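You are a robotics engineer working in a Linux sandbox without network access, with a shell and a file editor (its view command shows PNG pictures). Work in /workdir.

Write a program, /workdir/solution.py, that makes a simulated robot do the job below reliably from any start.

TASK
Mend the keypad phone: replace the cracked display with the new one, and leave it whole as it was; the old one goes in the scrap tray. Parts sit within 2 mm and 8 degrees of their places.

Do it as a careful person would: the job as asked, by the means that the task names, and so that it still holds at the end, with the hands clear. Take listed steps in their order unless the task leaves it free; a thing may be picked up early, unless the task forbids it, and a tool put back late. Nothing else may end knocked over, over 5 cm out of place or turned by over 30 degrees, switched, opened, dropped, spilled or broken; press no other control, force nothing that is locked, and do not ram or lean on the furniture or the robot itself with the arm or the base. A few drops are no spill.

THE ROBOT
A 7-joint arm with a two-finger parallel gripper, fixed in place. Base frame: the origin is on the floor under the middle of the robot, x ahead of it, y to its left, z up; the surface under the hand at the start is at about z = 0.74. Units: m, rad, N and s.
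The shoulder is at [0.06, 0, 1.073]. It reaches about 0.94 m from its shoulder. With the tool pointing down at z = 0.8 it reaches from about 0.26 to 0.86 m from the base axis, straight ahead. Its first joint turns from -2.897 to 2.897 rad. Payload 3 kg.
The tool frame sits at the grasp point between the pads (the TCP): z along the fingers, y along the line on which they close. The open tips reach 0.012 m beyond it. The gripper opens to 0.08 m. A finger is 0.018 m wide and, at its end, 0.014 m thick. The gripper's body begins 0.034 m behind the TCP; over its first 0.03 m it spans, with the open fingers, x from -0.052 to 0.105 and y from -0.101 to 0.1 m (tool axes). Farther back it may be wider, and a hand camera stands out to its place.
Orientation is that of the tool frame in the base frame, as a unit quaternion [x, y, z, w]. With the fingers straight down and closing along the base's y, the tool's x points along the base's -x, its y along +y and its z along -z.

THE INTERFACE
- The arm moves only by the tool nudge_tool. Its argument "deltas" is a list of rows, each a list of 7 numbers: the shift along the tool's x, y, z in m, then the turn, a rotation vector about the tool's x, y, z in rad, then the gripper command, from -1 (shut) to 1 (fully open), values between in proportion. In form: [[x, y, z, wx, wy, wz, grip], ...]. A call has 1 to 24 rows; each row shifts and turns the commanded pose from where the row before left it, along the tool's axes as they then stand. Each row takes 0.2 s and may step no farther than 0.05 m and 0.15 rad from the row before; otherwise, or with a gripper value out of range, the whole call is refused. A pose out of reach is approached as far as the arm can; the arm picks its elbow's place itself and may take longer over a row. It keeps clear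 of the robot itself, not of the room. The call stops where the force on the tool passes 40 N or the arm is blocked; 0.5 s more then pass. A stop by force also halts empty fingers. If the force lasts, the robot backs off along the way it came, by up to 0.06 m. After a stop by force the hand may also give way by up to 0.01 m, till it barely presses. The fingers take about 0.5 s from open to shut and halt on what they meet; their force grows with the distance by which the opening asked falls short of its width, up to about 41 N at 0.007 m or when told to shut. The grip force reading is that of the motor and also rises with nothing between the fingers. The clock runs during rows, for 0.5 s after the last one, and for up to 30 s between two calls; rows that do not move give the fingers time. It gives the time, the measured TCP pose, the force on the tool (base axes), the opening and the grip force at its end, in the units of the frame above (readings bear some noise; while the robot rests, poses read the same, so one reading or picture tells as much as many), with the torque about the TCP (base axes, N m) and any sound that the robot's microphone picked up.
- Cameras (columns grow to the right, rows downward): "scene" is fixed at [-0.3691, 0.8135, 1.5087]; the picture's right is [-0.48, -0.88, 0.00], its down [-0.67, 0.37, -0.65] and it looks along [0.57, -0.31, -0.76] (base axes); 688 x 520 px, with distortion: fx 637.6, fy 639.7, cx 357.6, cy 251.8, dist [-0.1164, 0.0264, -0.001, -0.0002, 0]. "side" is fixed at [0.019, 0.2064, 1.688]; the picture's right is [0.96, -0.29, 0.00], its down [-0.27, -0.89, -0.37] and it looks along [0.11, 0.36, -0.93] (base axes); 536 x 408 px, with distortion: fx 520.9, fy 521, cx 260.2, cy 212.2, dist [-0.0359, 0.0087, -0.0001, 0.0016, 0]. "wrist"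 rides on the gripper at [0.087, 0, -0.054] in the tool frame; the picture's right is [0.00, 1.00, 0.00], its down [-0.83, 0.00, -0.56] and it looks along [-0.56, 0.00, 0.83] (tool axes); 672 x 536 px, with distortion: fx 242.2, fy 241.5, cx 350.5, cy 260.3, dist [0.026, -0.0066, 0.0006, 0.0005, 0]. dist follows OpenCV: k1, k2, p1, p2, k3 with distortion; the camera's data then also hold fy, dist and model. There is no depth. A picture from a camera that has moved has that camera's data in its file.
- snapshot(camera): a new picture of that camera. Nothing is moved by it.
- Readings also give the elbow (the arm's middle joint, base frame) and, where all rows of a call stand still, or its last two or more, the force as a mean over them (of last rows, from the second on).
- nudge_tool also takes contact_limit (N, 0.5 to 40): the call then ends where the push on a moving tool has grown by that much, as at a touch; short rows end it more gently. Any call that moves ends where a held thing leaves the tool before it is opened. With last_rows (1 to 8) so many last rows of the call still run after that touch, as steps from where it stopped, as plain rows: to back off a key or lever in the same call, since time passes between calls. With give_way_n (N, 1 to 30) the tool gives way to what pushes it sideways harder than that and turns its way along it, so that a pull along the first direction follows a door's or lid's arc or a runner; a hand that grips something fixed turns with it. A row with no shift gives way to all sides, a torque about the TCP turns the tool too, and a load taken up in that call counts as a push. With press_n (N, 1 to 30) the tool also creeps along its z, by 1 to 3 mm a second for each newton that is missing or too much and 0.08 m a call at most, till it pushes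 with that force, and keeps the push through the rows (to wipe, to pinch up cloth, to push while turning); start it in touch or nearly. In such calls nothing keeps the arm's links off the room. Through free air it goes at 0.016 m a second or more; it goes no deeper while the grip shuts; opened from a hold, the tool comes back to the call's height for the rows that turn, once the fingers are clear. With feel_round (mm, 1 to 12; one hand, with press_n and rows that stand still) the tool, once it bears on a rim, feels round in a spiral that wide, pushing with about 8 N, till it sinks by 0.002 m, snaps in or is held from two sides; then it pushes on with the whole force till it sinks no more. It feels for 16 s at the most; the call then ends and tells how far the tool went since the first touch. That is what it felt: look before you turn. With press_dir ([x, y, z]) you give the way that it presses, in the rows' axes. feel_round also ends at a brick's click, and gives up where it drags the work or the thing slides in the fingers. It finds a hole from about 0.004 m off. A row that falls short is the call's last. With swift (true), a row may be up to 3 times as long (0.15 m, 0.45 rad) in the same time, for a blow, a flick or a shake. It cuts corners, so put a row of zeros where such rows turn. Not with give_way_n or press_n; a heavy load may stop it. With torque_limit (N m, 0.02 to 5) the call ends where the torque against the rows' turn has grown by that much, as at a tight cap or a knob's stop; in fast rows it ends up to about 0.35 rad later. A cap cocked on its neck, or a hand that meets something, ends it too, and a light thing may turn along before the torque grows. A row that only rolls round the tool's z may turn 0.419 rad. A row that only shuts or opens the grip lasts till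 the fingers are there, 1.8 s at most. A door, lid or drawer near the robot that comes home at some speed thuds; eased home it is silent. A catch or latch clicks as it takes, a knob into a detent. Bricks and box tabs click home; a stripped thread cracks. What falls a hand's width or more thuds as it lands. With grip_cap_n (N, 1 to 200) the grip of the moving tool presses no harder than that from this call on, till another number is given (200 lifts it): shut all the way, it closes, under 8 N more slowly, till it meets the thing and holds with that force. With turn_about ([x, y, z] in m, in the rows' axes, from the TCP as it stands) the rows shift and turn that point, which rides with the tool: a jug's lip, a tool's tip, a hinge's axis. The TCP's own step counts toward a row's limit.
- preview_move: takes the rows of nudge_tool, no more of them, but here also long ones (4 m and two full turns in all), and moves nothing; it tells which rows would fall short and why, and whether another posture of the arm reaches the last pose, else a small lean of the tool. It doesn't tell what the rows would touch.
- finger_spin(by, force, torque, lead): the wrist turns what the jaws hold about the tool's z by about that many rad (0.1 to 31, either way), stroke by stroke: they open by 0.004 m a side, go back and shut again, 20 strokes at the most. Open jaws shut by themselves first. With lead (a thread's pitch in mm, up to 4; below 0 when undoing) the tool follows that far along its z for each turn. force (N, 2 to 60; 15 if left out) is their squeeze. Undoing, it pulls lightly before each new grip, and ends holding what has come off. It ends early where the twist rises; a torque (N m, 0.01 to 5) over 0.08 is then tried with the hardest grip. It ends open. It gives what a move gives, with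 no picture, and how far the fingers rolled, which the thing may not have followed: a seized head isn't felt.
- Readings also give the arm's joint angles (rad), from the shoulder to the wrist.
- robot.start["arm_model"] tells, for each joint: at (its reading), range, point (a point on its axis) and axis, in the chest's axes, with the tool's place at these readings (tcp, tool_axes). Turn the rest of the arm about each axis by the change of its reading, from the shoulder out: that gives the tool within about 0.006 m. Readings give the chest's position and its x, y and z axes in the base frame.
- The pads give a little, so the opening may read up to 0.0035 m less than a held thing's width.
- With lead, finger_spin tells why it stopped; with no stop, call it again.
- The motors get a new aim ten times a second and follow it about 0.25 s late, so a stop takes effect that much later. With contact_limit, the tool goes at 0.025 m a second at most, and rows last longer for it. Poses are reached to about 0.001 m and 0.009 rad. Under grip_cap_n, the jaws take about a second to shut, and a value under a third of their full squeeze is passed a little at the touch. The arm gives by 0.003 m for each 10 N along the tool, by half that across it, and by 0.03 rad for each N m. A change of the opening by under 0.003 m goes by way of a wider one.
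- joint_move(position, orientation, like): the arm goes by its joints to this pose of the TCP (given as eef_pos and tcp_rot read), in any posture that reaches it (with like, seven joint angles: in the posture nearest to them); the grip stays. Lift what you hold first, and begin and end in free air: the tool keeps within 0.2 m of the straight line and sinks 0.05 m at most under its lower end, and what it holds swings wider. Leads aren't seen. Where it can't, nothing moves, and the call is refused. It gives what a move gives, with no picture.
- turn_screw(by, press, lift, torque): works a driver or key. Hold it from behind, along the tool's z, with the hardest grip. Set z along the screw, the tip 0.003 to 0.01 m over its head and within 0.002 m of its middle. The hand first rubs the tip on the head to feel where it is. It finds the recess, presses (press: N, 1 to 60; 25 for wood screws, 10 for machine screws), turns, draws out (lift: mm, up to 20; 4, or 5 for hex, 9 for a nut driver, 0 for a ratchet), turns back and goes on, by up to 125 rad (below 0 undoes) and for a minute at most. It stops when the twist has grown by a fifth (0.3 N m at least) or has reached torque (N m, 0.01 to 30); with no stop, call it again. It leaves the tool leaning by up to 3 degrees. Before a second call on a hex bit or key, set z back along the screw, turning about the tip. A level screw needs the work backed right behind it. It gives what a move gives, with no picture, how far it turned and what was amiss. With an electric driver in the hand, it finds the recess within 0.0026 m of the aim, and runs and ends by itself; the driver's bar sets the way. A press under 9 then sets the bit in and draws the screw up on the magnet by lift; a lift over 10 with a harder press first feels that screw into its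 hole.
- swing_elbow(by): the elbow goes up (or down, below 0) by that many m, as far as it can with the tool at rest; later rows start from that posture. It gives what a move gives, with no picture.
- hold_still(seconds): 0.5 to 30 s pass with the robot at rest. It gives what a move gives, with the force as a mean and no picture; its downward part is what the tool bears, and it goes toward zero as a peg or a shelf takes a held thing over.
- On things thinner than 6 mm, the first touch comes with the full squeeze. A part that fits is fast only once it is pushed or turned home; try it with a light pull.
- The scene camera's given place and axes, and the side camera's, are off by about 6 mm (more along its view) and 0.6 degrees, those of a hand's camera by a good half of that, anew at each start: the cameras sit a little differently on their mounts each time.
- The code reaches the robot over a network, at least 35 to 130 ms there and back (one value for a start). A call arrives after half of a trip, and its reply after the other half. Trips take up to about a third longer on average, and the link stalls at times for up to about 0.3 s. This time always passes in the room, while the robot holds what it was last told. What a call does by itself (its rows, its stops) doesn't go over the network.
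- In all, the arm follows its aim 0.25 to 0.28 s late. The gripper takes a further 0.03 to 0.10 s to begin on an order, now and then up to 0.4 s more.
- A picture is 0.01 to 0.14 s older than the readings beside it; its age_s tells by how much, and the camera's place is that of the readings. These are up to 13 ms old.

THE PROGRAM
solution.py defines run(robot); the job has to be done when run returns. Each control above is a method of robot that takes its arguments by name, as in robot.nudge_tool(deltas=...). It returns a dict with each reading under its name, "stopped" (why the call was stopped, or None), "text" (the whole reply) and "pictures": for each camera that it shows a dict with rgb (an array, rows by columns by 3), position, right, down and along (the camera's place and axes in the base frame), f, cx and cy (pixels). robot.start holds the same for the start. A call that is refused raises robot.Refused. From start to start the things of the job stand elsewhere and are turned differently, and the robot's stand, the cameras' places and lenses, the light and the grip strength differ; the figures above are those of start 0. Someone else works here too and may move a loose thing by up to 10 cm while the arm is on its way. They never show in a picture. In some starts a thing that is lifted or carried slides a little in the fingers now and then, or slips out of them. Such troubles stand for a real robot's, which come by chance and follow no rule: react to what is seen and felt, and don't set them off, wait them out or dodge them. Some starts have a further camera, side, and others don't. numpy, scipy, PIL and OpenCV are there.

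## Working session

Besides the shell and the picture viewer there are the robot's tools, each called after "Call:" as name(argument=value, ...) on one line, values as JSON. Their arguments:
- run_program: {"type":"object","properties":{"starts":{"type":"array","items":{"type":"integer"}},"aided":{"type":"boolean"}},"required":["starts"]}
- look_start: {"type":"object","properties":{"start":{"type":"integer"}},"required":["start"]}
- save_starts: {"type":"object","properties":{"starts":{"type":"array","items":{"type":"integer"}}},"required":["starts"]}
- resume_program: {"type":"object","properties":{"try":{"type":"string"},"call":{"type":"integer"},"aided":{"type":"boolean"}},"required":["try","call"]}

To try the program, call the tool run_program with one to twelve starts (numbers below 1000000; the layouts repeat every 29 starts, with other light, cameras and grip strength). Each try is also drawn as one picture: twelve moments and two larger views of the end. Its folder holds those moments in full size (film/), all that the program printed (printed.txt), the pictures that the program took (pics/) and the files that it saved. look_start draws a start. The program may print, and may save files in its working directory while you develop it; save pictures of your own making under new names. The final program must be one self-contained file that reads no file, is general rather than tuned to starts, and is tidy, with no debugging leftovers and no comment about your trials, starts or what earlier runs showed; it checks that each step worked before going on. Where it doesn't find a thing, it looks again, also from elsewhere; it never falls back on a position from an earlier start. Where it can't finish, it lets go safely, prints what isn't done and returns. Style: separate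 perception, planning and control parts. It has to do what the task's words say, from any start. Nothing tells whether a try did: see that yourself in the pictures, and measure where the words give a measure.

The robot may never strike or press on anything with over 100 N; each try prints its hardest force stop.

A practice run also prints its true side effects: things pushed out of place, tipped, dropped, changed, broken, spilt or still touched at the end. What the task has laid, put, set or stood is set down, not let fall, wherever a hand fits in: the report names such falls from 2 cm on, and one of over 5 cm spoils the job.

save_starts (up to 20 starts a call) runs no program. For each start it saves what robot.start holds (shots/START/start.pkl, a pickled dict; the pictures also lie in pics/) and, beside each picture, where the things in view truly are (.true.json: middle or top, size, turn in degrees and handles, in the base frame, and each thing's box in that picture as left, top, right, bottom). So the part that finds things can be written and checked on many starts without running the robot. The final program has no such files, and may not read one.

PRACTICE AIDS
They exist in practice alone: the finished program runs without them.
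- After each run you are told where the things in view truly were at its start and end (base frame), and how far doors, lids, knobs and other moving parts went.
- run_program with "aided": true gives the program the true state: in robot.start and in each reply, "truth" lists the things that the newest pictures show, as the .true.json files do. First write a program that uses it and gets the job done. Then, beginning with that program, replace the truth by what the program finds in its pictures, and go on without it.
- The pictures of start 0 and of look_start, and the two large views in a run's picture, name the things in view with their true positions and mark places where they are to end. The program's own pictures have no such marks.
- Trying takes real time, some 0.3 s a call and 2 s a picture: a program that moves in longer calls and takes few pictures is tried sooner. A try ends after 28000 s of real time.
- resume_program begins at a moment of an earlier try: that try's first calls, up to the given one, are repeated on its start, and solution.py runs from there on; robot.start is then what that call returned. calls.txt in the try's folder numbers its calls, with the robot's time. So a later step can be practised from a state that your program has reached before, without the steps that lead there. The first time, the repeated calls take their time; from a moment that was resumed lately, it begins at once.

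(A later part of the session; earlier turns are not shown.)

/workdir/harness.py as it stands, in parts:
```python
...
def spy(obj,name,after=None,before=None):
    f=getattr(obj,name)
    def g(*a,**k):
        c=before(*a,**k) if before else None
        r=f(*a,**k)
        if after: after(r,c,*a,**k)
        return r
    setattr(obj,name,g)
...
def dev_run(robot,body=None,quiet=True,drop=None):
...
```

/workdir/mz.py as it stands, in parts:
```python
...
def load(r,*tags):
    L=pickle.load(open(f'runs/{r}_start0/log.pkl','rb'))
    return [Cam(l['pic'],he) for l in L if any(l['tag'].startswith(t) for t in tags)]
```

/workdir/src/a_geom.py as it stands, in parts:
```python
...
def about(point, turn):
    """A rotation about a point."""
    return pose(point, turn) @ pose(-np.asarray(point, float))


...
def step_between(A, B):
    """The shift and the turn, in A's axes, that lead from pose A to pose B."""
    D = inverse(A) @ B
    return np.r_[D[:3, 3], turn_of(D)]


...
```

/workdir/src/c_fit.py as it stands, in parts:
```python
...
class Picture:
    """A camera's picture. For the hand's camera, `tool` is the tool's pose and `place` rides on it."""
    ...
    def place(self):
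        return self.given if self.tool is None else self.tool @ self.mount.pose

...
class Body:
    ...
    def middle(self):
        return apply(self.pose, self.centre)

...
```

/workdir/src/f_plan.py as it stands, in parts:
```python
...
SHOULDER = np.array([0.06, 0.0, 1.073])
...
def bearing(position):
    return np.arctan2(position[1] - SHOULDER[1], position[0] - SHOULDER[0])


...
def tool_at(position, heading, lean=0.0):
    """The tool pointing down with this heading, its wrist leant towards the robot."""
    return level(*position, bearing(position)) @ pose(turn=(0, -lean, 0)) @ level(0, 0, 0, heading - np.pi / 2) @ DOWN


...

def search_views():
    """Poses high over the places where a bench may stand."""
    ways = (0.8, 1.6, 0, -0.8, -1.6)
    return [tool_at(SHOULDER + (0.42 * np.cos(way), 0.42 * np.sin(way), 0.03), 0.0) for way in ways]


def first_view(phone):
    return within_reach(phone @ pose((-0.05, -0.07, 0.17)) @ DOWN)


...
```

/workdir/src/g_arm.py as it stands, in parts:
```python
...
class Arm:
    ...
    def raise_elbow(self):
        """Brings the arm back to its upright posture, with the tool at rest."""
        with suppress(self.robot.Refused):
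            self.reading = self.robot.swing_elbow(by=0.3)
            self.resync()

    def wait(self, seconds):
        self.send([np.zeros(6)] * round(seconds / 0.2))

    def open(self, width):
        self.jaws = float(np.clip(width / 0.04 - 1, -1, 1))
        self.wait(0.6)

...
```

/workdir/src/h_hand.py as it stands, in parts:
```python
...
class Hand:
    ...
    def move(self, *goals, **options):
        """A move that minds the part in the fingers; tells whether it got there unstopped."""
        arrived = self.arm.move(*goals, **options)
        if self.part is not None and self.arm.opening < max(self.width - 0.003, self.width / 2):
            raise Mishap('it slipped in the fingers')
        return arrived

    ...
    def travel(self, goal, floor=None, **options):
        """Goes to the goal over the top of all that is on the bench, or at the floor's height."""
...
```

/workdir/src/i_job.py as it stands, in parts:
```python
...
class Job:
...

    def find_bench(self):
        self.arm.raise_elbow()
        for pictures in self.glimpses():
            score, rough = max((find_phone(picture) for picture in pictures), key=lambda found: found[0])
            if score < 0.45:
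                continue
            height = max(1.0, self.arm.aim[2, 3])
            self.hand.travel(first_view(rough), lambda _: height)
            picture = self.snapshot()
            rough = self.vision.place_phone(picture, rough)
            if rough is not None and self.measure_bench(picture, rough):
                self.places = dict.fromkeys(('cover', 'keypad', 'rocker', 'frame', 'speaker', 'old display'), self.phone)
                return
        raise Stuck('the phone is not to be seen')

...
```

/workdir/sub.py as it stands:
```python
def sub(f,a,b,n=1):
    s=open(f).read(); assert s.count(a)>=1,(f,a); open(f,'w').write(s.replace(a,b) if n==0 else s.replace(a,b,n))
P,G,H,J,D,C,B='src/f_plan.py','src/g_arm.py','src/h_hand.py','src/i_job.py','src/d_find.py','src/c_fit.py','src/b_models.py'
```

View /workdir/v/mast.png

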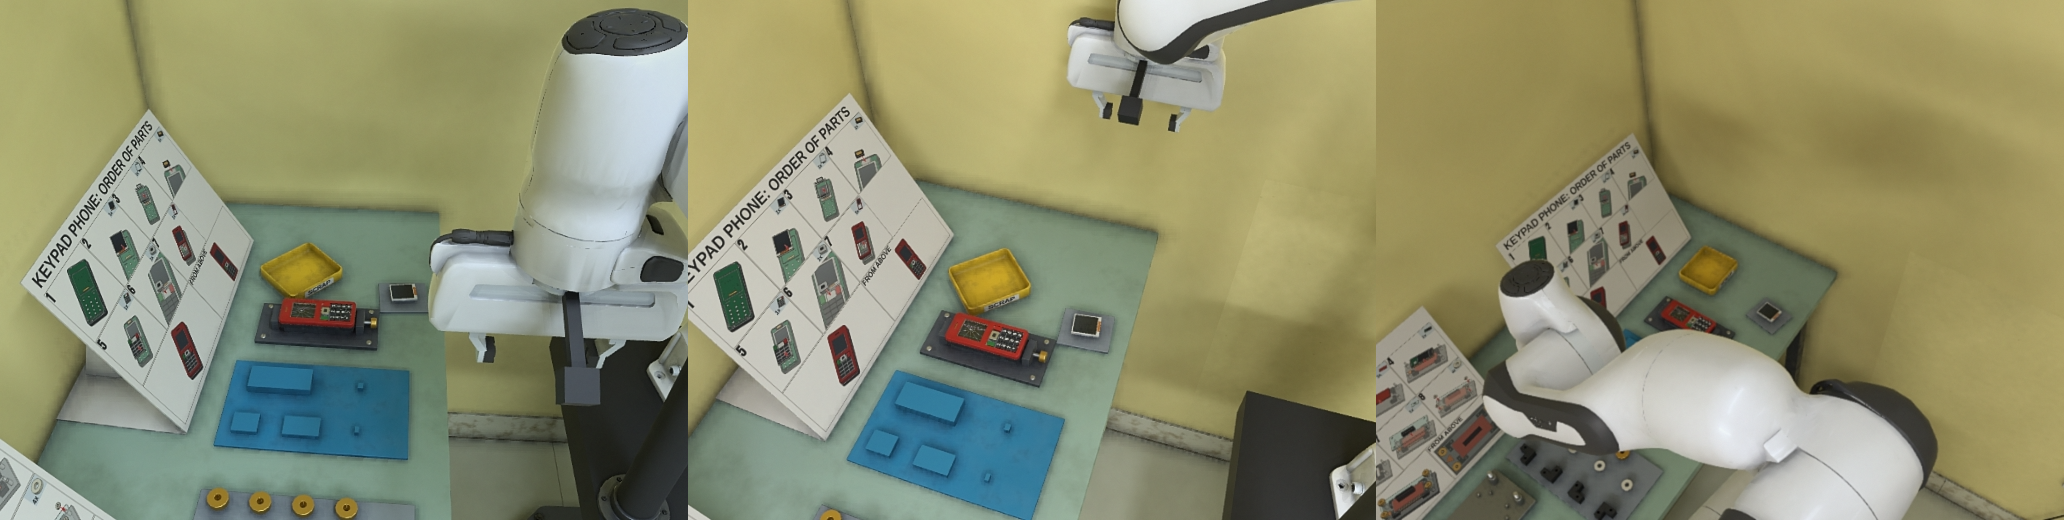

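```bash
cd /workdir && cat > t37.py <<'E'
from harness import *
S=pickle.load(open('shots/58/start.pkl','rb'))
def ray(P,u,v):
    n=cv2.undistortPoints(np.array([[[u,v]]],float),np.array([[P.focal[0],0,P.middle[0]],[0,P.focal[1],P.middle[1]],[0,0,1]]),P.dist)[0,0]
    r=P.place[:3,:3]@np.r_[n,1]; return P.place[:3,3],r/np.linalg.norm(r)
A=Picture(S['pictures']['scene']); B=Picture(S['pictures']['side']); W=Picture(S['pictures']['wrist'])
for P,uv in ((A,(634,488)),(B,(124,410))):
    o,r=ray(P,*uv); print(o,[ (o+r*(z-o[2])/r[2]).round(3) for z in (0.70,0.74,0.78)])
for uv in ((660,420),(680,370)):
    o,r=ray(A,*uv); print([ (o+r*(z-o[2])/r[2]).round(3) for z in (0.8,0.9,1.0,1.1)])
for s in sorted(int(d) for d in os.listdir('shots')):
    S=pickle.load(open(f'shots/{s}/start.pkl','rb'))
    if S['eef_pos'][0]<-0.02:
        m=S['arm_model']; pts=np.array(m['point'])+S['chest position']
        e,w=pts[3],pts[5]; t=(0.17-e[1])/(w[1]-e[1])
        print(s,s%29,np.round(S['eef_pos'],3),S['joint angles'],'elbow',e,'wrist',w,'at y=.17',e+t*(w-e))
E
python t37.py; python - <<'E'
import cv2,numpy as np
a=[cv2.imread(f'/workdir/shots/{s}/pics/000_wrist.png') for s in (58,116,0)]
cv2.imwrite('/workdir/v/mast.png',np.hstack(a))
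E
```

```text
[-0.57  0.49  1.48] [array([-0.1 ,  0.14,  0.7 ]), array([-0.13,  0.16,  0.74]), array([-0.15,  0.18,  0.78])]
[0.13 0.3  1.74] [array([-0.17,  0.17,  0.7 ]), array([-0.16,  0.18,  0.74]), array([-0.15,  0.18,  0.78])]
[array([-0.06,  0.13,  0.8 ]), array([-0.14,  0.18,  0.9 ]), array([-0.21,  0.23,  1.  ]), array([-0.29,  0.29,  1.1 ])]
[array([0.03, 0.08, 0.8 ]), array([-0.06,  0.14,  0.9 ]), array([-0.15,  0.2 ,  1.  ]), array([-0.24,  0.26,  1.1 ])]
0 0 [-0.12  0.47  1.03] [1.435, -0.093, 0.503, 2.279, 0.056, 0.944, 1.902] elbow [0.03 0.05 1.39] wrist [-0.09  0.39  1.24] at y=.17 [-0.02  0.17  1.34]
16 16 [-0.05  0.41  1.01] [1.295, -0.337, 0.545, 2.562, 0.223, 0.883, 1.672] elbow [ 0.01 -0.02  1.39] wrist [-0.04  0.32  1.21] at y=.17 [-0.02  0.17  1.29]
19 19 [-0.03  0.42  1.1 ] [1.079, -0.49, 0.628, 2.386, 0.304, 1.18, 1.531] elbow [-0.03 -0.06  1.38] wrist [-0.03  0.33  1.31] at y=.17 [-0.03  0.17  1.34]
58 0 [-0.2   0.36  1.06] [0.974, -0.712, 1.079, 2.375, 0.656, 1.232, 1.679] elbow [-0.1  -0.11  1.34] wrist [-0.19  0.27  1.27] at y=.17 [-0.17  0.17  1.29]
116 0 [-0.17  0.37  1.06] [0.939, -0.688, 1.065, 2.4, 0.639, 1.201, 1.625] elbow [-0.1  -0.09  1.34] wrist [-0.17  0.28  1.27] at y=.17 [-0.15  0.17  1.29]
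169 24 [-0.13  0.47  1.09] [1.438, -0.159, 0.501, 2.187, 0.086, 1.096, 1.895] elbow [0.02 0.03 1.4 ] wrist [-0.1   0.38  1.29] at y=.17 [-0.03  0.17  1.36]
198 24 [-0.13  0.54  1.03] [2.171, 0.12, -0.264, 2.035, 0.037, 0.99, 1.89] elbow [0.01 0.11 1.38] wrist [-0.11  0.46  1.24] at y=.17 [-0.01  0.17  1.35]
```

View /workdir/v/mast2.png

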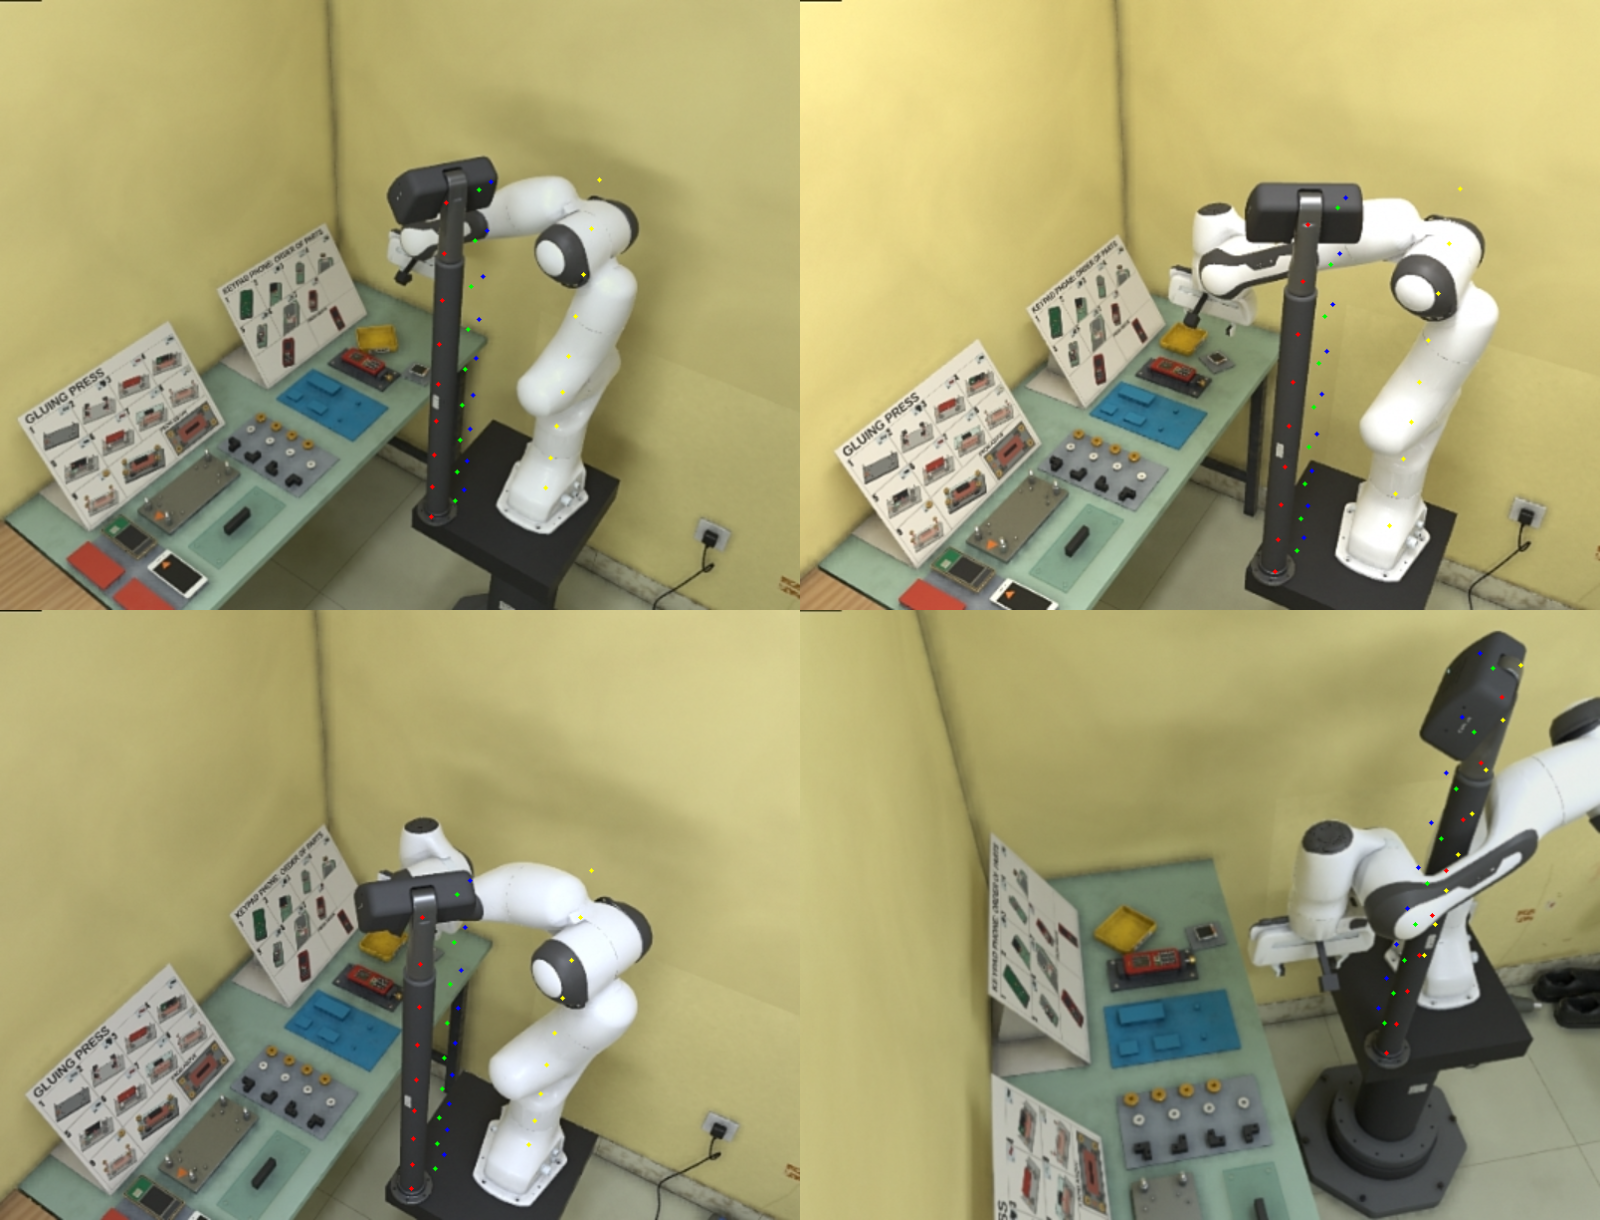

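```bash
cd /workdir && cat > e3.py <<'E'
from sub import *
sub(P,'''def search_views():
    """Poses high over the places where a bench may stand."""
    ways = (0.8, 1.6, 0, -0.8, -1.6)
    return [tool_at(SHOULDER + (0.42 * np.cos(way), 0.42 * np.sin(way), 0.03), 0.0) for way in ways]
''','''def round_shoulder(ways, out, up):
    return [tool_at(SHOULDER + (out * np.cos(way), out * np.sin(way), up), 0.0) for way in ways]


def way_past_mast(tool):
    """For an arm that is hooked round the robot's own camera mast: poses that go on round to behind the
    mast, and poses that draw the hand in over the shoulder and bring it out on the near side."""
    behind = round_shoulder(np.linspace(bearing(tool[:3, 3]) % (2 * np.pi), 3.05, 12), 0.46, 0.05)
    return behind, round_shoulder(np.linspace(3.05, 1.3, 12), 0.15, 0.3) + round_shoulder([1.3], 0.42, 0.05)


def search_views():
    """Poses high over the places where a bench may stand."""
    return round_shoulder((0.8, 1.6, 0, -0.8, -1.6), 0.42, 0.03)
''')
sub(G,'''    def wait(self, seconds):''','''    def unhook(self):
        """Frees the arm if it has wound itself round the robot's camera mast, which stands behind the shoulder."""
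        if self.reading['elbow'][0] < -0.1:
            for leg in way_past_mast(self.aim):
                self.move(*leg, step=0.025, turn=0.1)
                self.raise_elbow()

    def wait(self, seconds):''')
sub(J,'''            height = max(1.0, self.arm.aim[2, 3])
            self.hand.travel(first_view(rough), lambda _: height)
''','''            self.approach(first_view(rough))
''')
sub(J,'''    def find_bench(self):''','''    def approach(self, view):
        """Goes to a first view of the bench, high over all that may stand about."""
        height = max(1.0, self.arm.aim[2, 3])
        try:
            self.hand.travel(view, lambda _: height)
        except Mishap:
            self.arm.unhook()
            self.hand.travel(view, lambda _: height)

    def find_bench(self):''')
E
python e3.py; cat > solution.py <<'E'
import sys
sys.path.insert(0,'/workdir')
from harness import *
def body(job):
    spy(job.arm,'send',lambda r,c,*a,**k: job.phone is None and job.robot.n<22 and print('   elbow',job.arm.reading['elbow'],job.arm.reading['joint angles'],job.arm.reading['eef_pos']))
    job.find_bench()
def run(robot): dev_run(robot,body)
E
```

```text
(no output)
```

Call:
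run_program(starts=[58,116])

```text
start 58: the program ran to its end; ended at 37 s after 19 calls; force stops 0; side effects: none; picture: runs/040_start58/film.png
truly, at the start (base frame, m): new display middle [0.197, 0.468, 0.755], turned 8.0 degrees; keypad middle [0.12, 0.572, 0.774], turned 0.0 degrees; menu rocker middle [0.12, 0.588, 0.777], turned 0.0 degrees; display frame middle [0.12, 0.625, 0.773], turned 0.0 degrees; front cover middle [0.12, 0.6, 0.774], turned 0.0 degrees; cracked display middle [0.12, 0.621, 0.772], turned 0.0 degrees; scrap top [0.237, 0.643, 0.744], turned -46.0 degrees; nylon washer middle [-0.238, 0.481, 0.755], turned 0.0 degrees; corner block middle [-0.301, 0.48, 0.753], turned 0.0 degrees; thumb nut middle [-0.193, 0.529, 0.752], turned 180.0 degrees; nylon washer middle [-0.238, 0.547, 0.755], turned 0.0 degrees; corner block middle [-0.298, 0.546, 0.753], turned 90.0 degrees; thumb nut middle [-0.193, 0.582, 0.752], turned 180.0 degrees; fittings board middle [-0.25, 0.58, 0.746], turned 0.0 degrees; nylon washer middle [-0.238, 0.613, 0.755], turned 0.0 degrees; corner block middle [-0.298, 0.614, 0.753], turned 180.0 degrees
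truly, at the end (base frame, m): new display middle [0.197, 0.468, 0.755], turned 8.0 degrees; keypad middle [0.12, 0.572, 0.774], turned 0.0 degrees; menu rocker middle [0.12, 0.588, 0.777], turned 0.0 degrees; display frame middle [0.12, 0.625, 0.773], turned 0.0 degrees; front cover middle [0.12, 0.6, 0.774], turned 0.0 degrees; cracked display middle [0.12, 0.621, 0.772], turned 0.0 degrees; scrap top [0.237, 0.643, 0.744], turned -46.0 degrees
t get to where it was sent') ['scrap the old display', 'fit the cover', 'fit the keypad', 'fit the rocker', 'fit the frame', 'fit the speaker', 'fit the new display']
calls 19 pics 0 sim 37.3 real 27

start 116: the program ran to its end; ended at 35 s after 18 calls; force stops 0; side effects: none; picture: runs/040_start116/film.png
truly, at the start (base frame, m): new display middle [0.197, 0.468, 0.755], turned 8.0 degrees; keypad middle [0.12, 0.572, 0.774], turned 0.0 degrees; menu rocker middle [0.12, 0.588, 0.777], turned 0.0 degrees; display frame middle [0.12, 0.625, 0.773], turned 0.0 degrees; front cover middle [0.12, 0.6, 0.774], turned 0.0 degrees; cracked display middle [0.12, 0.621, 0.772], turned 0.0 degrees; scrap top [0.237, 0.643, 0.744], turned -46.0 degrees; nylon washer middle [-0.238, 0.481, 0.755], turned 0.0 degrees; thumb nut middle [-0.193, 0.529, 0.752], turned 180.0 degrees; corner block middle [-0.301, 0.48, 0.753], turned 0.0 degrees; nylon washer middle [-0.238, 0.547, 0.755], turned 0.0 degrees; thumb nut middle [-0.193, 0.582, 0.752], turned 180.0 degrees; corner block middle [-0.298, 0.546, 0.753], turned 90.0 degrees; fittings board middle [-0.25, 0.58, 0.746], turned 0.0 degrees; nylon washer middle [-0.238, 0.613, 0.755], turned 0.0 degrees; thumb nut middle [-0.193, 0.634, 0.752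], turned 180.0 degrees
truly, at the end (base frame, m): new display middle [0.197, 0.468, 0.755], turned 8.0 degrees; keypad middle [0.12, 0.572, 0.774], turned 0.0 degrees; menu rocker middle [0.12, 0.588, 0.777], turned 0.0 degrees; display frame middle [0.12, 0.625, 0.773], turned 0.0 degrees; front cover middle [0.12, 0.6, 0.774], turned 0.0 degrees; cracked display middle [0.12, 0.621, 0.772], turned 0.0 degrees; scrap top [0.237, 0.643, 0.744], turned -46.0 degrees
t get to where it was sent') ['scrap the old display', 'fit the cover', 'fit the keypad', 'fit the rocker', 'fit the frame', 'fit the speaker', 'fit the new display']
calls 18 pics 0 sim 35.2 real 26
```

```bash
cd /workdir && for s in 58 116; do tail -n +9 runs/040_start$s/dev.txt | cut -c1-300 | head -22; done
```

```text
   elbow [-0.2351, 0.1163, 1.1365] [-0.143, -1.466, 1.159, 2.126, 1.25, 1.855, -0.457] [0.0189, 0.4968, 1.0658]
      TEXT swing_elbow 7 ['eef_pos: [0.0189, 0.4968, 1.0658]', 'joint angles: [-0.143, -1.466, 1.159, 2.126, 1.25, 1.855, -0.457]', 'elbow: [-0.2351, 0.1163, 1.1365]', 'out of reach, approached as far as the arm can: row 1']
   elbow [-0.2165, -0.1545, 1.1513] [0.728, -1.459, 1.016, 2.14, 1.148, 1.957, -0.887] [-0.3107, 0.274, 1.1223]
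   elbow [-0.0965, -0.2797, 1.1526] [1.276, -1.454, 1.019, 2.143, 1.152, 1.955, -0.894] [-0.3988, 0.0418, 1.1209]
      TEXT swing_elbow 10 ['eef_pos: [-0.3988, 0.0422, 1.1212]', 'joint angles: [2.532, -0.335, 0.471, 2.258, 0.159, 1.187, -0.129]', 'elbow: [0.0665, -0.0478, 1.3961]', 'out of reach, approached as far as the arm can: row 1']
   elbow [0.1944, -0.1848, 1.3059] [2.217, -1.03, 0.072, 2.042, 0.073, 2.121, -0.204] [-0.057, 0.0895, 1.3723]
      TEXT nudge_tool 12 ['eef_pos: [-0.0574, 0.0902, 1.3724]', 'joint angles: [2.213, -1.028, 0.072, 2.042, 0.073, 2.121, -0.201]', 'elbow: [0.1932, -0.1845, 1.3063]', "out of reach, approached as far as the arm can: row 1 (row 1: the arm would meet the robot's body; short by 0.011 m and 0.07 rad)"
   elbow [0.1932, -0.1845, 1.3063] [2.213, -1.028, 0.072, 2.042, 0.073, 2.121, -0.201] [-0.0574, 0.0902, 1.3724]
      TEXT swing_elbow 13 ['eef_pos: [-0.0575, 0.0902, 1.3724]', 'joint angles: [2.213, -1.028, 0.072, 2.042, 0.073, 2.121, -0.201]', 'elbow: [0.1932, -0.1845, 1.3063]', 'out of reach, approached as far as the arm can: row 1']
      TEXT nudge_tool 14 ['eef_pos: [-0.0575, 0.0902, 1.3724]', 'joint angles: [2.213, -1.028, 0.072, 2.042, 0.073, 2.121, -0.201]', 'elbow: [0.1932, -0.1845, 1.3063]', "out of reach, approached as far as the arm can: row 1 (row 1: the arm would meet the robot's body; short by 0.031 m and 0.052 rad)
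   elbow [0.1932, -0.1845, 1.3063] [2.213, -1.028, 0.072, 2.042, 0.073, 2.121, -0.201] [-0.0575, 0.0902, 1.3724]
      TEXT swing_elbow 15 ['eef_pos: [-0.0575, 0.0902, 1.3724]', 'joint angles: [2.213, -1.028, 0.072, 2.042, 0.073, 2.121, -0.201]', 'elbow: [0.1932, -0.1845, 1.3063]', 'out of reach, approached as far as the arm can: row 1']
      TEXT nudge_tool 16 ['eef_pos: [-0.0575, 0.0902, 1.3724]', 'joint angles: [2.213, -1.028, 0.072, 2.042, 0.073, 2.121, -0.201]', 'elbow: [0.1932, -0.1845, 1.3063]', "out of reach, approached as far as the arm can: row 1 (row 1: the arm would meet the robot's body; short by 0.03 m and 0.052 rad)"
   elbow [0.1932, -0.1845, 1.3063] [2.213, -1.028, 0.072, 2.042, 0.073, 2.121, -0.201] [-0.0575, 0.0902, 1.3724]
      TEXT swing_elbow 17 ['eef_pos: [-0.0574, 0.0902, 1.3724]', 'joint angles: [2.213, -1.028, 0.072, 2.042, 0.073, 2.121, -0.201]', 'elbow: [0.1932, -0.1845, 1.3063]', 'out of reach, approached as far as the arm can: row 1']
      TEXT nudge_tool 18 ['eef_pos: [-0.0575, 0.0902, 1.3724]', 'joint angles: [2.213, -1.028, 0.072, 2.042, 0.073, 2.121, -0.201]', 'elbow: [0.1932, -0.1845, 1.3063]', "out of reach, approached as far as the arm can: row 1 (row 1: the arm would meet the robot's body; short by 0.03 m and 0.052 rad)"
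   elbow [0.1932, -0.1845, 1.3063] [2.213, -1.028, 0.072, 2.042, 0.073, 2.121, -0.201] [-0.0575, 0.0902, 1.3724]
      TEXT swing_elbow 19 ['eef_pos: [-0.0575, 0.0902, 1.3724]', 'joint angles: [2.213, -1.028, 0.072, 2.042, 0.073, 2.121, -0.201]', 'elbow: [0.1932, -0.1845, 1.3063]', 'out of reach, approached as far as the arm can: row 1']
NOT DONE Mishap('the arm did not get to where it was sent') ['scrap the old display', 'fit the cover', 'fit the keypad', 'fit the rocker', 'fit the frame', 'fit the speaker', 'fit the new display']
calls 19 pics 0 sim 37.3 real 27
   elbow [-0.2369, 0.1147, 1.1442] [-0.131, -1.445, 1.185, 2.114, 1.251, 1.826, -0.476] [0.0101, 0.5034, 1.0591]
      TEXT swing_elbow 7 ['eef_pos: [0.0101, 0.5034, 1.059]', 'joint angles: [-0.129, -1.445, 1.185, 2.114, 1.251, 1.826, -0.476]', 'elbow: [-0.2369, 0.1147, 1.1442]', 'out of reach, approached as far as the arm can: row 1']
   elbow [-0.2114, -0.1549, 1.1614] [0.747, -1.435, 1.019, 2.147, 1.131, 1.937, -0.888] [-0.3092, 0.2725, 1.1237]
   elbow [-0.0935, -0.2749, 1.1539] [1.285, -1.449, 1.016, 2.145, 1.138, 1.948, -0.89] [-0.397, 0.0421, 1.1229]
      TEXT swing_elbow 10 ['eef_pos: [-0.3973, 0.0417, 1.1227]', 'joint angles: [2.361, -0.379, 0.618, 2.257, 0.225, 1.206, -0.185]', 'elbow: [0.0646, -0.0733, 1.3897]', 'out of reach, approached as far as the arm can: row 1']
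      TEXT nudge_tool 11 ['eef_pos: [-0.0838, 0.0346, 1.3735]', 'joint angles: [2.391, -1.044, 0.131, 2.032, 0.134, 2.145, -0.4]', 'elbow: [0.2226, -0.1657, 1.3057]', "out of reach, approached as far as the arm can: row 18 (row 18: the arm would meet the robot's body; short by 0.006 m and 0.035 rad)
   elbow [0.2226, -0.1657, 1.3057] [2.391, -1.044, 0.131, 2.032, 0.134, 2.145, -0.4] [-0.0838, 0.0346, 1.3735]
      TEXT swing_elbow 12 ['eef_pos: [-0.0841, 0.0342, 1.3736]', 'joint angles: [2.67, -1.021, 0.065, 2.037, 0.063, 2.124, -0.195]', 'elbow: [0.2599, -0.1054, 1.3061]', 'out of reach, approached as far as the arm can: row 1']
      TEXT nudge_tool 13 ['eef_pos: [-0.0841, 0.0341, 1.3736]', 'joint angles: [2.67, -1.021, 0.065, 2.037, 0.063, 2.124, -0.197]', 'elbow: [0.2596, -0.1097, 1.3107]', "out of reach, approached as far as the arm can: row 1 (row 1: the arm would meet the robot's body; short by 0.031 m and 0.07 rad)"]
   elbow [0.2596, -0.1097, 1.3107] [2.67, -1.021, 0.065, 2.037, 0.063, 2.124, -0.197] [-0.0841, 0.0341, 1.3736]
      TEXT swing_elbow 14 ['eef_pos: [-0.0841, 0.0341, 1.3736]', 'joint angles: [2.67, -1.021, 0.065, 2.037, 0.063, 2.124, -0.197]', 'elbow: [0.2596, -0.1097, 1.3107]', 'out of reach, approached as far as the arm can: row 1']
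      TEXT nudge_tool 15 ['eef_pos: [-0.0841, 0.0341, 1.3736]', 'joint angles: [2.67, -1.021, 0.065, 2.037, 0.063, 2.124, -0.197]', 'elbow: [0.2596, -0.1097, 1.3107]', "out of reach, approached as far as the arm can: row 1 (row 1: the arm would meet the robot's body; short by 0.031 m and 0.07 rad)"]
   elbow [0.2596, -0.1097, 1.3107] [2.67, -1.021, 0.065, 2.037, 0.063, 2.124, -0.197] [-0.0841, 0.0341, 1.3736]
      TEXT swing_elbow 16 ['eef_pos: [-0.0841, 0.0341, 1.3736]', 'joint angles: [2.67, -1.021, 0.065, 2.037, 0.063, 2.124, -0.197]', 'elbow: [0.2596, -0.1097, 1.3107]', 'out of reach, approached as far as the arm can: row 1']
      TEXT nudge_tool 17 ['eef_pos: [-0.0841, 0.0341, 1.3736]', 'joint angles: [2.67, -1.021, 0.065, 2.037, 0.063, 2.124, -0.197]', 'elbow: [0.2596, -0.1097, 1.3107]', "out of reach, approached as far as the arm can: row 1 (row 1: the arm would meet the robot's body; short by 0.031 m and 0.07 rad)"]
   elbow [0.2596, -0.1097, 1.3107] [2.67, -1.021, 0.065, 2.037, 0.063, 2.124, -0.197] [-0.0841, 0.0341, 1.3736]
      TEXT swing_elbow 18 ['eef_pos: [-0.0841, 0.0341, 1.3736]', 'joint angles: [2.67, -1.021, 0.065, 2.037, 0.063, 2.124, -0.197]', 'elbow: [0.2596, -0.1097, 1.3107]', 'out of reach, approached as far as the arm can: row 1']
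NOT DONE Mishap('the arm did not get to where it was sent') ['scrap the old display', 'fit the cover', 'fit the keypad', 'fit the rocker', 'fit the frame', 'fit the speaker', 'fit the new display']
calls 18 pics 0 sim 35.2 real 26
```

```bash
cd /workdir && cat > solution.py <<'E'
import sys
sys.path.insert(0,'/workdir')
from harness import *
def run(robot):
    A=Arm(robot)
    A.move(*way_past_mast(A.aim)[0],step=0.025,turn=0.1); A.raise_elbow()
    print(A.reading['elbow'],A.reading['eef_pos'])
    for out,up in ((.15,.1),(.15,.15),(.17,.12),(.13,.15),(.13,.2),(.11,.2),(.11,.3),(.13,.25),(.11,.45),(.13,.48)):
        path=[A.aim]+round_shoulder([3.05],.3,up)+round_shoulder(np.linspace(3.05,1.3,12),out,up)+round_shoulder([1.3],0.42,0.05)
        r=robot.preview_move(deltas=[list(map(float,step_between(a,b)))+[1.0] for a,b in zip(path,path[1:])])
        print(out,up,r['text'][:200].replace('\n',' '))
E
```

```text
(no output)
```

Call:
run_program(starts=[116], aided=true)

```text
start 116: the program ran to its end; ended at 13 s after 13 calls; force stops 0; side effects: none; picture: runs/041_start116/film.png
truly, at the start (base frame, m): new display middle [0.197, 0.468, 0.755], turned 8.0 degrees; keypad middle [0.12, 0.572, 0.774], turned 0.0 degrees; menu rocker middle [0.12, 0.588, 0.777], turned 0.0 degrees; display frame middle [0.12, 0.625, 0.773], turned 0.0 degrees; front cover middle [0.12, 0.6, 0.774], turned 0.0 degrees; cracked display middle [0.12, 0.621, 0.772], turned 0.0 degrees; scrap top [0.237, 0.643, 0.744], turned -46.0 degrees; nylon washer middle [-0.238, 0.481, 0.755], turned 0.0 degrees; thumb nut middle [-0.193, 0.529, 0.752], turned 180.0 degrees; corner block middle [-0.301, 0.48, 0.753], turned 0.0 degrees; nylon washer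 middle [-0.238, 0.547, 0.755], turned 0.0 degrees; thumb nut middle [-0.193, 0.582, 0.752], turned 180.0 degrees; corner block middle [-0.298, 0.546, 0.753], turned 90.0 degrees; fittings board middle [-0.25, 0.58, 0.746], turned 0.0 degrees; nylon washer middle [-0.238, 0.613, 0.755], turned 0.0 degrees; thumb nut middle [-0.193, 0.634, 0.752], turned 180.0 degrees
truly, at the end (base frame, m): new display middle [0.197, 0.468, 0.755], turned 8.0 degrees; keypad middle [0.12, 0.572, 0.774], turned 0.0 degrees; menu rocker middle [0.12, 0.588, 0.777], turned 0.0 degrees; display frame middle [0.12, 0.625, 0.773], turned 0.0 degrees; front cover middle [0.12, 0.6, 0.774], turned 0.0 degrees; cracked display middle [0.12, 0.621, 0.772], turned 0.0 degrees; scrap top [0.237, 0.643, 0.744], turned -46.0 degrees
[0.0654, -0.0757, 1.39] [-0.3969, 0.0419, 1.1228]
0.15 0.1 every row is in reach
0.15 0.15 would fall short: row 6, 7 (row 6: the arm would meet the robot's body; short by 0.008 m and 0.052 rad; another posture of the arm reaches the last pose)
0.17 0.12 every row is in reach
0.13 0.15 every row is in reach
0.13 0.2 every row is in reach
0.11 0.2 every row is in reach
0.11 0.3 every row is in reach
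0.13 0.25 every row is in reach
0.11 0.45 would fall short: row 2, 3, 4, 5, 6, 7, 8, 9, 10, 11, 12, 13, 14 (row 2: the arm would meet the robot's body; short by 0.112 m and 0.0 rad; another posture of the arm reaches the last pose)
0.13 0.48 every row is in reach
```

```bash
cd /workdir && python - <<'E'
from sub import *
sub(P,"12), 0.15, 0.3) +","12), 0.12, 0.2) +")
E
cat > solution.py <<'E'
import sys
sys.path.insert(0,'/workdir')
from harness import *
def body(job):
    spy(job.arm,'send',lambda r,c,*a,**k: job.phone is None and job.robot.n<22 and print('   elbow',job.arm.reading['elbow'],job.arm.reading['joint angles'],job.arm.reading['eef_pos']))
    job.find_bench()
def run(robot): dev_run(robot,body)
E
```

```text
(no output)
```

Call:
run_program(starts=[58,116], aided=true)

```text
start 58: the program ran to its end; ended at 100 s after 46 calls; force stops 0; side effects: none; picture: runs/042_start58/film.png
truly, at the start (base frame, m): new display middle [0.197, 0.468, 0.755], turned 8.0 degrees; keypad middle [0.12, 0.572, 0.774], turned 0.0 degrees; menu rocker middle [0.12, 0.588, 0.777], turned 0.0 degrees; display frame middle [0.12, 0.625, 0.773], turned 0.0 degrees; front cover middle [0.12, 0.6, 0.774], turned 0.0 degrees; cracked display middle [0.12, 0.621, 0.772], turned 0.0 degrees; scrap top [0.237, 0.643, 0.744], turned -46.0 degrees; nylon washer middle [-0.238, 0.481, 0.755], turned 0.0 degrees; corner block middle [-0.301, 0.48, 0.753], turned 0.0 degrees; thumb nut middle [-0.193, 0.529, 0.752], turned 180.0 degrees; nylon washer middle [-0.238, 0.547, 0.755], turned 0.0 degrees; corner block middle [-0.298, 0.546, 0.753], turned 90.0 degrees; thumb nut middle [-0.193, 0.582, 0.752], turned 180.0 degrees; fittings board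 middle [-0.25, 0.58, 0.746], turned 0.0 degrees; nylon washer middle [-0.238, 0.613, 0.755], turned 0.0 degrees; corner block middle [-0.298, 0.614, 0.753], turned 180.0 degrees
truly, at the end (base frame, m): new display middle [0.197, 0.468, 0.755], turned 8.0 degrees; keypad middle [0.12, 0.572, 0.774], turned 0.0 degrees; menu rocker middle [0.12, 0.588, 0.777], turned 0.0 degrees; display frame middle [0.12, 0.625, 0.773], turned 0.0 degrees; front cover middle [0.12, 0.6, 0.774], turned 0.0 degrees; cracked display middle [0.12, 0.621, 0.772], turned 0.0 degrees; scrap top [0.237, 0.643, 0.744], turned -46.0 degrees; work rest middle [-0.035, 0.585, 0.75], turned 0.0 degrees; display rest middle [0.197, 0.468, 0.746], turned 5.0 degrees; scrap tray middle [0.237, 0.643, 0.751], turned -46.0 degrees; thumb nut middle [-0.193, 0.529, 0.752], turned 180.0 degrees; thumb nut middle [-0.193, 0.582, 0.752], turned 180.0 degrees; keypad phone leaflet middle [0.117, 0.846, 0.873], turned -1.0 degrees; thumb nut middle [-0.193, 0.634, 0.752], turned 180.0 degrees; thumb nut middle [-0.193, 0.687, 0.752], turned 180.0 degrees; nylon washer middle [-0.238, 0.547, 0.755], turned 0.0 degrees
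MENDED UNSCRAPPED
calls 46 pics 11 sim 100.3 real 107

start 116: the program ran to its end; ended at 99 s after 46 calls; force stops 0; side effects: none; picture: runs/042_start116/film.png
truly, at the start (base frame, m): new display middle [0.197, 0.468, 0.755], turned 8.0 degrees; keypad middle [0.12, 0.572, 0.774], turned 0.0 degrees; menu rocker middle [0.12, 0.588, 0.777], turned 0.0 degrees; display frame middle [0.12, 0.625, 0.773], turned 0.0 degrees; front cover middle [0.12, 0.6, 0.774], turned 0.0 degrees; cracked display middle [0.12, 0.621, 0.772], turned 0.0 degrees; scrap top [0.237, 0.643, 0.744], turned -46.0 degrees; nylon washer middle [-0.238, 0.481, 0.755], turned 0.0 degrees; thumb nut middle [-0.193, 0.529, 0.752], turned 180.0 degrees; corner block middle [-0.301, 0.48, 0.753], turned 0.0 degrees; nylon washer middle [-0.238, 0.547, 0.755], turned 0.0 degrees; thumb nut middle [-0.193, 0.582, 0.752], turned 180.0 degrees; corner block middle [-0.298, 0.546, 0.753], turned 90.0 degrees; fittings board middle [-0.25, 0.58, 0.746], turned 0.0 degrees; nylon washer middle [-0.238, 0.613, 0.755], turned 0.0 degrees; thumb nut middle [-0.193, 0.634, 0.752], turned 180.0 degrees
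truly, at the end (base frame, m): new display middle [0.197, 0.468, 0.755], turned 8.0 degrees; keypad middle [0.12, 0.572, 0.774], turned 0.0 degrees; menu rocker middle [0.12, 0.588, 0.777], turned 0.0 degrees; display frame middle [0.12, 0.625, 0.773], turned 0.0 degrees; front cover middle [0.12, 0.6, 0.774], turned 0.0 degrees; cracked display middle [0.12, 0.621, 0.772], turned 0.0 degrees; scrap top [0.237, 0.643, 0.744], turned -46.0 degrees; work rest middle [-0.035, 0.585, 0.75], turned 0.0 degrees; display rest middle [0.197, 0.468, 0.746], turned 5.0 degrees; scrap tray middle [0.237, 0.643, 0.751], turned -46.0 degrees; thumb nut middle [-0.193, 0.529, 0.752], turned 180.0 degrees; thumb nut middle [-0.193, 0.582, 0.752], turned 180.0 degrees; keypad phone leaflet middle [0.117, 0.846, 0.873], turned -1.0 degrees; thumb nut middle [-0.193, 0.634, 0.752], turned 180.0 degrees; thumb nut middle [-0.193, 0.687, 0.752], turned 180.0 degrees; nylon washer middle [-0.238, 0.547, 0.755], turned 0.0 degrees
MENDED UNSCRAPPED
calls 46 pics 11 sim 99.3 real 107
```

```bash
cd /workdir && tail -n +11 runs/042_start58/dev.txt | cut -c1-200 | head -22
```

```text
   elbow [-0.2194, -0.1456, 1.1622] [0.705, -1.421, 1.03, 2.143, 1.127, 1.925, -0.878] [-0.2976, 0.2904, 1.1213]
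   elbow [-0.0904, -0.274, 1.1624] [1.299, -1.426, 1.028, 2.147, 1.131, 1.922, -0.874] [-0.399, 0.0419, 1.1213]
      TEXT swing_elbow 10 ['eef_pos: [-0.399, 0.0427, 1.1215]', 'joint angles: [2.414, -0.361, 0.572, 2.258, 0.204, 1.192, -0.164]', 'elbow: [0.0664, -0.0623, 1.3924]', 'out of reach, approached as fa
   elbow [0.214, -0.2383, 1.2366] [2.157, -1.302, 0.042, 2.423, 0.049, 2.014, -0.138] [-0.0211, 0.0858, 1.2712]
   elbow [0.1249, -0.1365, 1.3621] [1.787, -0.703, -0.386, 2.457, -0.246, 1.36, 0.239] [0.1555, 0.3433, 1.1531]
   elbow [0.1141, -0.0712, 1.3881] [1.834, -0.478, -0.473, 2.37, -0.222, 1.211, 0.185] [0.174, 0.4051, 1.1208]
      TEXT swing_elbow 14 ['eef_pos: [0.1735, 0.4048, 1.1209]', 'joint angles: [1.593, -0.44, -0.264, 2.375, -0.115, 1.194, 0.096]', 'elbow: [0.0845, -0.0615, 1.3926]', 'out of reach, approached as fa
   elbow [0.0604, 0.1206, 1.3754] [1.665, 0.129, -0.127, 2.276, 0.028, 0.737, -0.045] [0.0777, 0.5293, 0.9402]
place_phone [123.07 597.6  775.39   0.     0.    -0.14]
   elbow [0.0441, 0.1712, 1.349] [1.765, 0.307, -0.199, 2.44, 0.398, 0.054, 0.721] [0.0997, 0.5457, 0.8636]
   elbow [0.0453, 0.2047, 1.33] [1.752, 0.419, -0.272, 2.103, 0.187, 0.644, 0.482] [0.1123, 0.5789, 0.8635]
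   elbow [0.0716, 0.2001, 1.3316] [1.56, 0.407, -0.094, 2.1, 0.059, 0.641, -0.346] [0.1214, 0.5795, 0.8642]
calibrate [array([120.09, 599.73, 769.28,   0.  ,   0.  ,  -0.07]), array([-35.35, 585.01, 739.65,   0.  ,   0.  ,   0.04])] mount [ 2.25 -1.12  6.42  0.12  0.1   0.02] digits 251
feel 744.75
calibrate [array([120.1 , 599.67, 769.75,   0.  ,   0.  ,  -0.08]), array([-35.36, 584.94, 740.09,   0.  ,   0.  ,   0.02])] mount [ 2.27 -0.83  6.02  0.13  0.09  0.03] digits 253
MENDED UNSCRAPPED
calls 46 pics 11 sim 100.3 real 107
```

View /workdir/runs/042_start58/film.png

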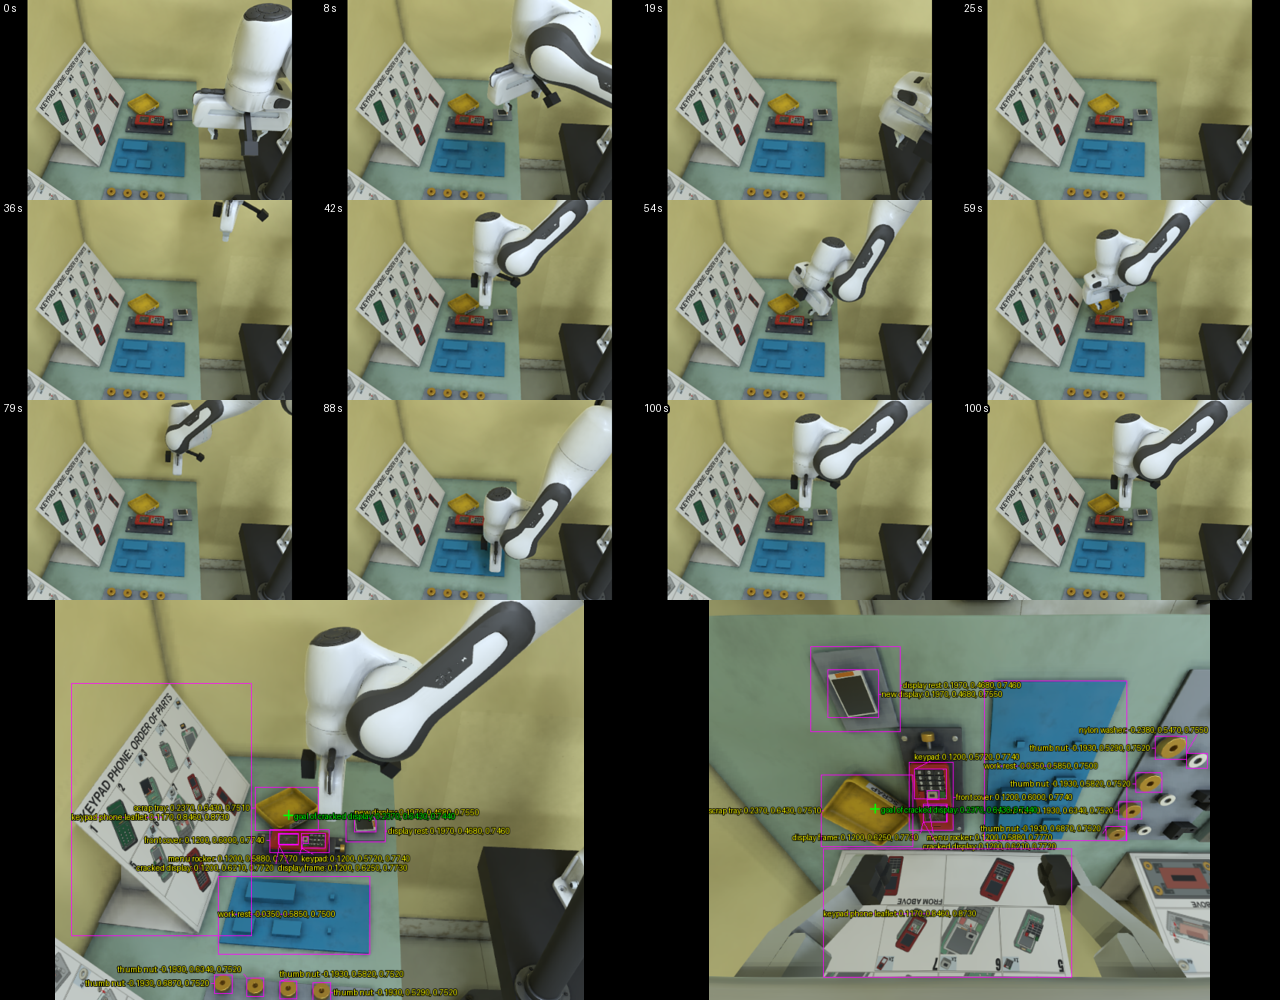

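```bash
cd /workdir && for d in runs/038_*; do echo "$d: $(grep -A8 'DROP install new' $d/dev.txt | grep -E 'DROP|truth' | head -2 | sed 's/DROP install new display//; s/truth new display//' | tr -s ' \n' ' ')"; done; for d in runs/038_*; do echo "$d: $(grep -A9 'DROP scrap old' $d/dev.txt | grep -E 'DROP|truth' | head -2 | sed 's/DROP scrap old display//; s/truth cracked display//' | tr -s ' \n' ' ')"; done; grep -A14 "DROP scrap" runs/038_start56/dev.txt | cut -c1-200
```

```text
runs/038_start56:  #254 [29.94 -8. 15.32] ([0.496, 0.471, 0.742], -179.0, 180, [0.74, 0.744]) 
runs/038_start57:  #210 [ 68.22 -33.54 15.1 ] ([0.607, 0.314, 0.745], -39.0, 9, [0.74, 0.75]) 
runs/038_start58: 
runs/038_start59:  #174 [ 27.97 -10.89 14.31] ([0.419, -0.501, 0.742], 96.0, 180, [0.74, 0.744]) 
runs/038_start60:  #193 [37.1 5.89 14.62] ([0.321, 0.547, 0.747], 0.0, 17, [0.74, 0.755]) 
runs/038_start61:  #196 [36.57 2.72 14.42] ([0.531, 0.486, 0.747], 40.0, 10, [0.74, 0.753]) 
runs/038_start62:  #190 [26.66 -7.9 15.41] ([0.631, 0.44, 0.747], 27.0, 10, [0.74, 0.753]) 
runs/038_start63:  #201 [33.49 0.08 15.34] ([0.625, 0.446, 0.747], 22.0, 13, [0.74, 0.754]) 
runs/038_start64:  #183 [11.64 5.87 15.32] ([0.63, 0.438, 0.746], -167.0, 169, [0.74, 0.753]) 
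runs/038_start65:  #214 [ 43.65 -18.83 15.1 ] ([0.572, 0.416, 0.747], 0.0, 17, [0.74, 0.754]) 
runs/038_start66:  #187 [ 80.17 -36.27 7.71] ([0.612, 0.454, 0.745], 9.0, 10, [0.74, 0.75]) 
runs/038_start67:  #181 [ 40.97 -29.78 15.6 ] ([0.573, 0.504, 0.747], 0.0, 16, [0.74, 0.754]) 
runs/038_start56:  #142 [80.34 26.97 6.33] ([0.485, 0.531, 0.742], 13.0, 0, [0.74, 0.744]) 
runs/038_start57:  #123 [77.29 38.47 7.8 ] ([0.652, 0.39, 0.742], -45.0, 0, [0.74, 0.744]) 
runs/038_start58: 
runs/038_start59:  #120 [77.92 39.27 7.74] ([0.485, -0.473, 0.747], -90.0, 16, [0.74, 0.754]) 
runs/038_start60:  #127 [37.62 30.08 15.01] ([0.29, 0.576, 0.774], 0.0, 1, [0.771, 0.776]) 
runs/038_start61:  #131 [39.12 37.14 15.62] ([0.485, 0.527, 0.773], 1.0, 1, [0.771, 0.776]) 
runs/038_start62:  #127 [29.74 24.02 15.13] ([0.622, 0.458, 0.747], 2.0, 16, [0.74, 0.754]) 
runs/038_start63:  #143 [20.86 21.14 15.25] ([0.585, 0.469, 0.773], 16.0, 0, [0.771, 0.775]) 
runs/038_start64:  #122 [46.98 20.94 14.94] ([0.626, 0.46, 0.747], 61.0, 11, [0.74, 0.754]) 
runs/038_start65:  #126 [83.37 37.54 3.93] ([0.585, 0.484, 0.742], -1.0, 0, [0.74, 0.744]) 
runs/038_start66:  #127 [77.45 19.8 11.92] ([0.594, 0.519, 0.742], 82.0, 0, [0.74, 0.744]) 
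runs/038_start67:  #120 [24.91 13.95 15.42] ([0.543, 0.567, 0.773], 26.0, 12, [0.765, 0.78]) 
   DROP scrap old display #142 [80.34 26.97  6.33]
The old display: it slipped in the fingers; trying again.
== recover old display #142 t=257.5 pic 30
   lay [500.4  504.84 759.89  -0.04  -0.12  -0.22] miss [-0.12  0.19  6.45  0.16 -0.    0.26] #148
== scrap old display #150 t=270.5 pic 30
   locate tray [562.85 531.5  739.82   0.29   0.42  12.88] m 1.00
   locate display vs guess [-7.23 -2.22 -4.37  0.12 -0.41 13.13] m 0.37 s 1.00 [493.21 524.14 759.66  12.91   0.42]
      truth cracked display ([0.485, 0.531, 0.742], 13.0, 0, [0.74, 0.744])
   candidates display [(0.91, [485, 531, 744], 13, 0), (0.48, [492, 525, 756], 11, 8)]
   locate display vs guess [-0.22  0.17 -0.38  0.16  0.16  0.16] m 0.91 s 1.00 [485.21 530.81 743.59  13.06   0.39]
      truth cracked display ([0.485, 0.531, 0.742], 13.0, 0, [0.74, 0.744])
The old display: something is in the way of the fingers; trying again.
== recover old display #163 t=297.8 pic 35
== scrap old display #165 t=300.7 pic 35
   locate tray [562.78 531.54 739.57   0.3    0.4   12.86] m 1.00
```

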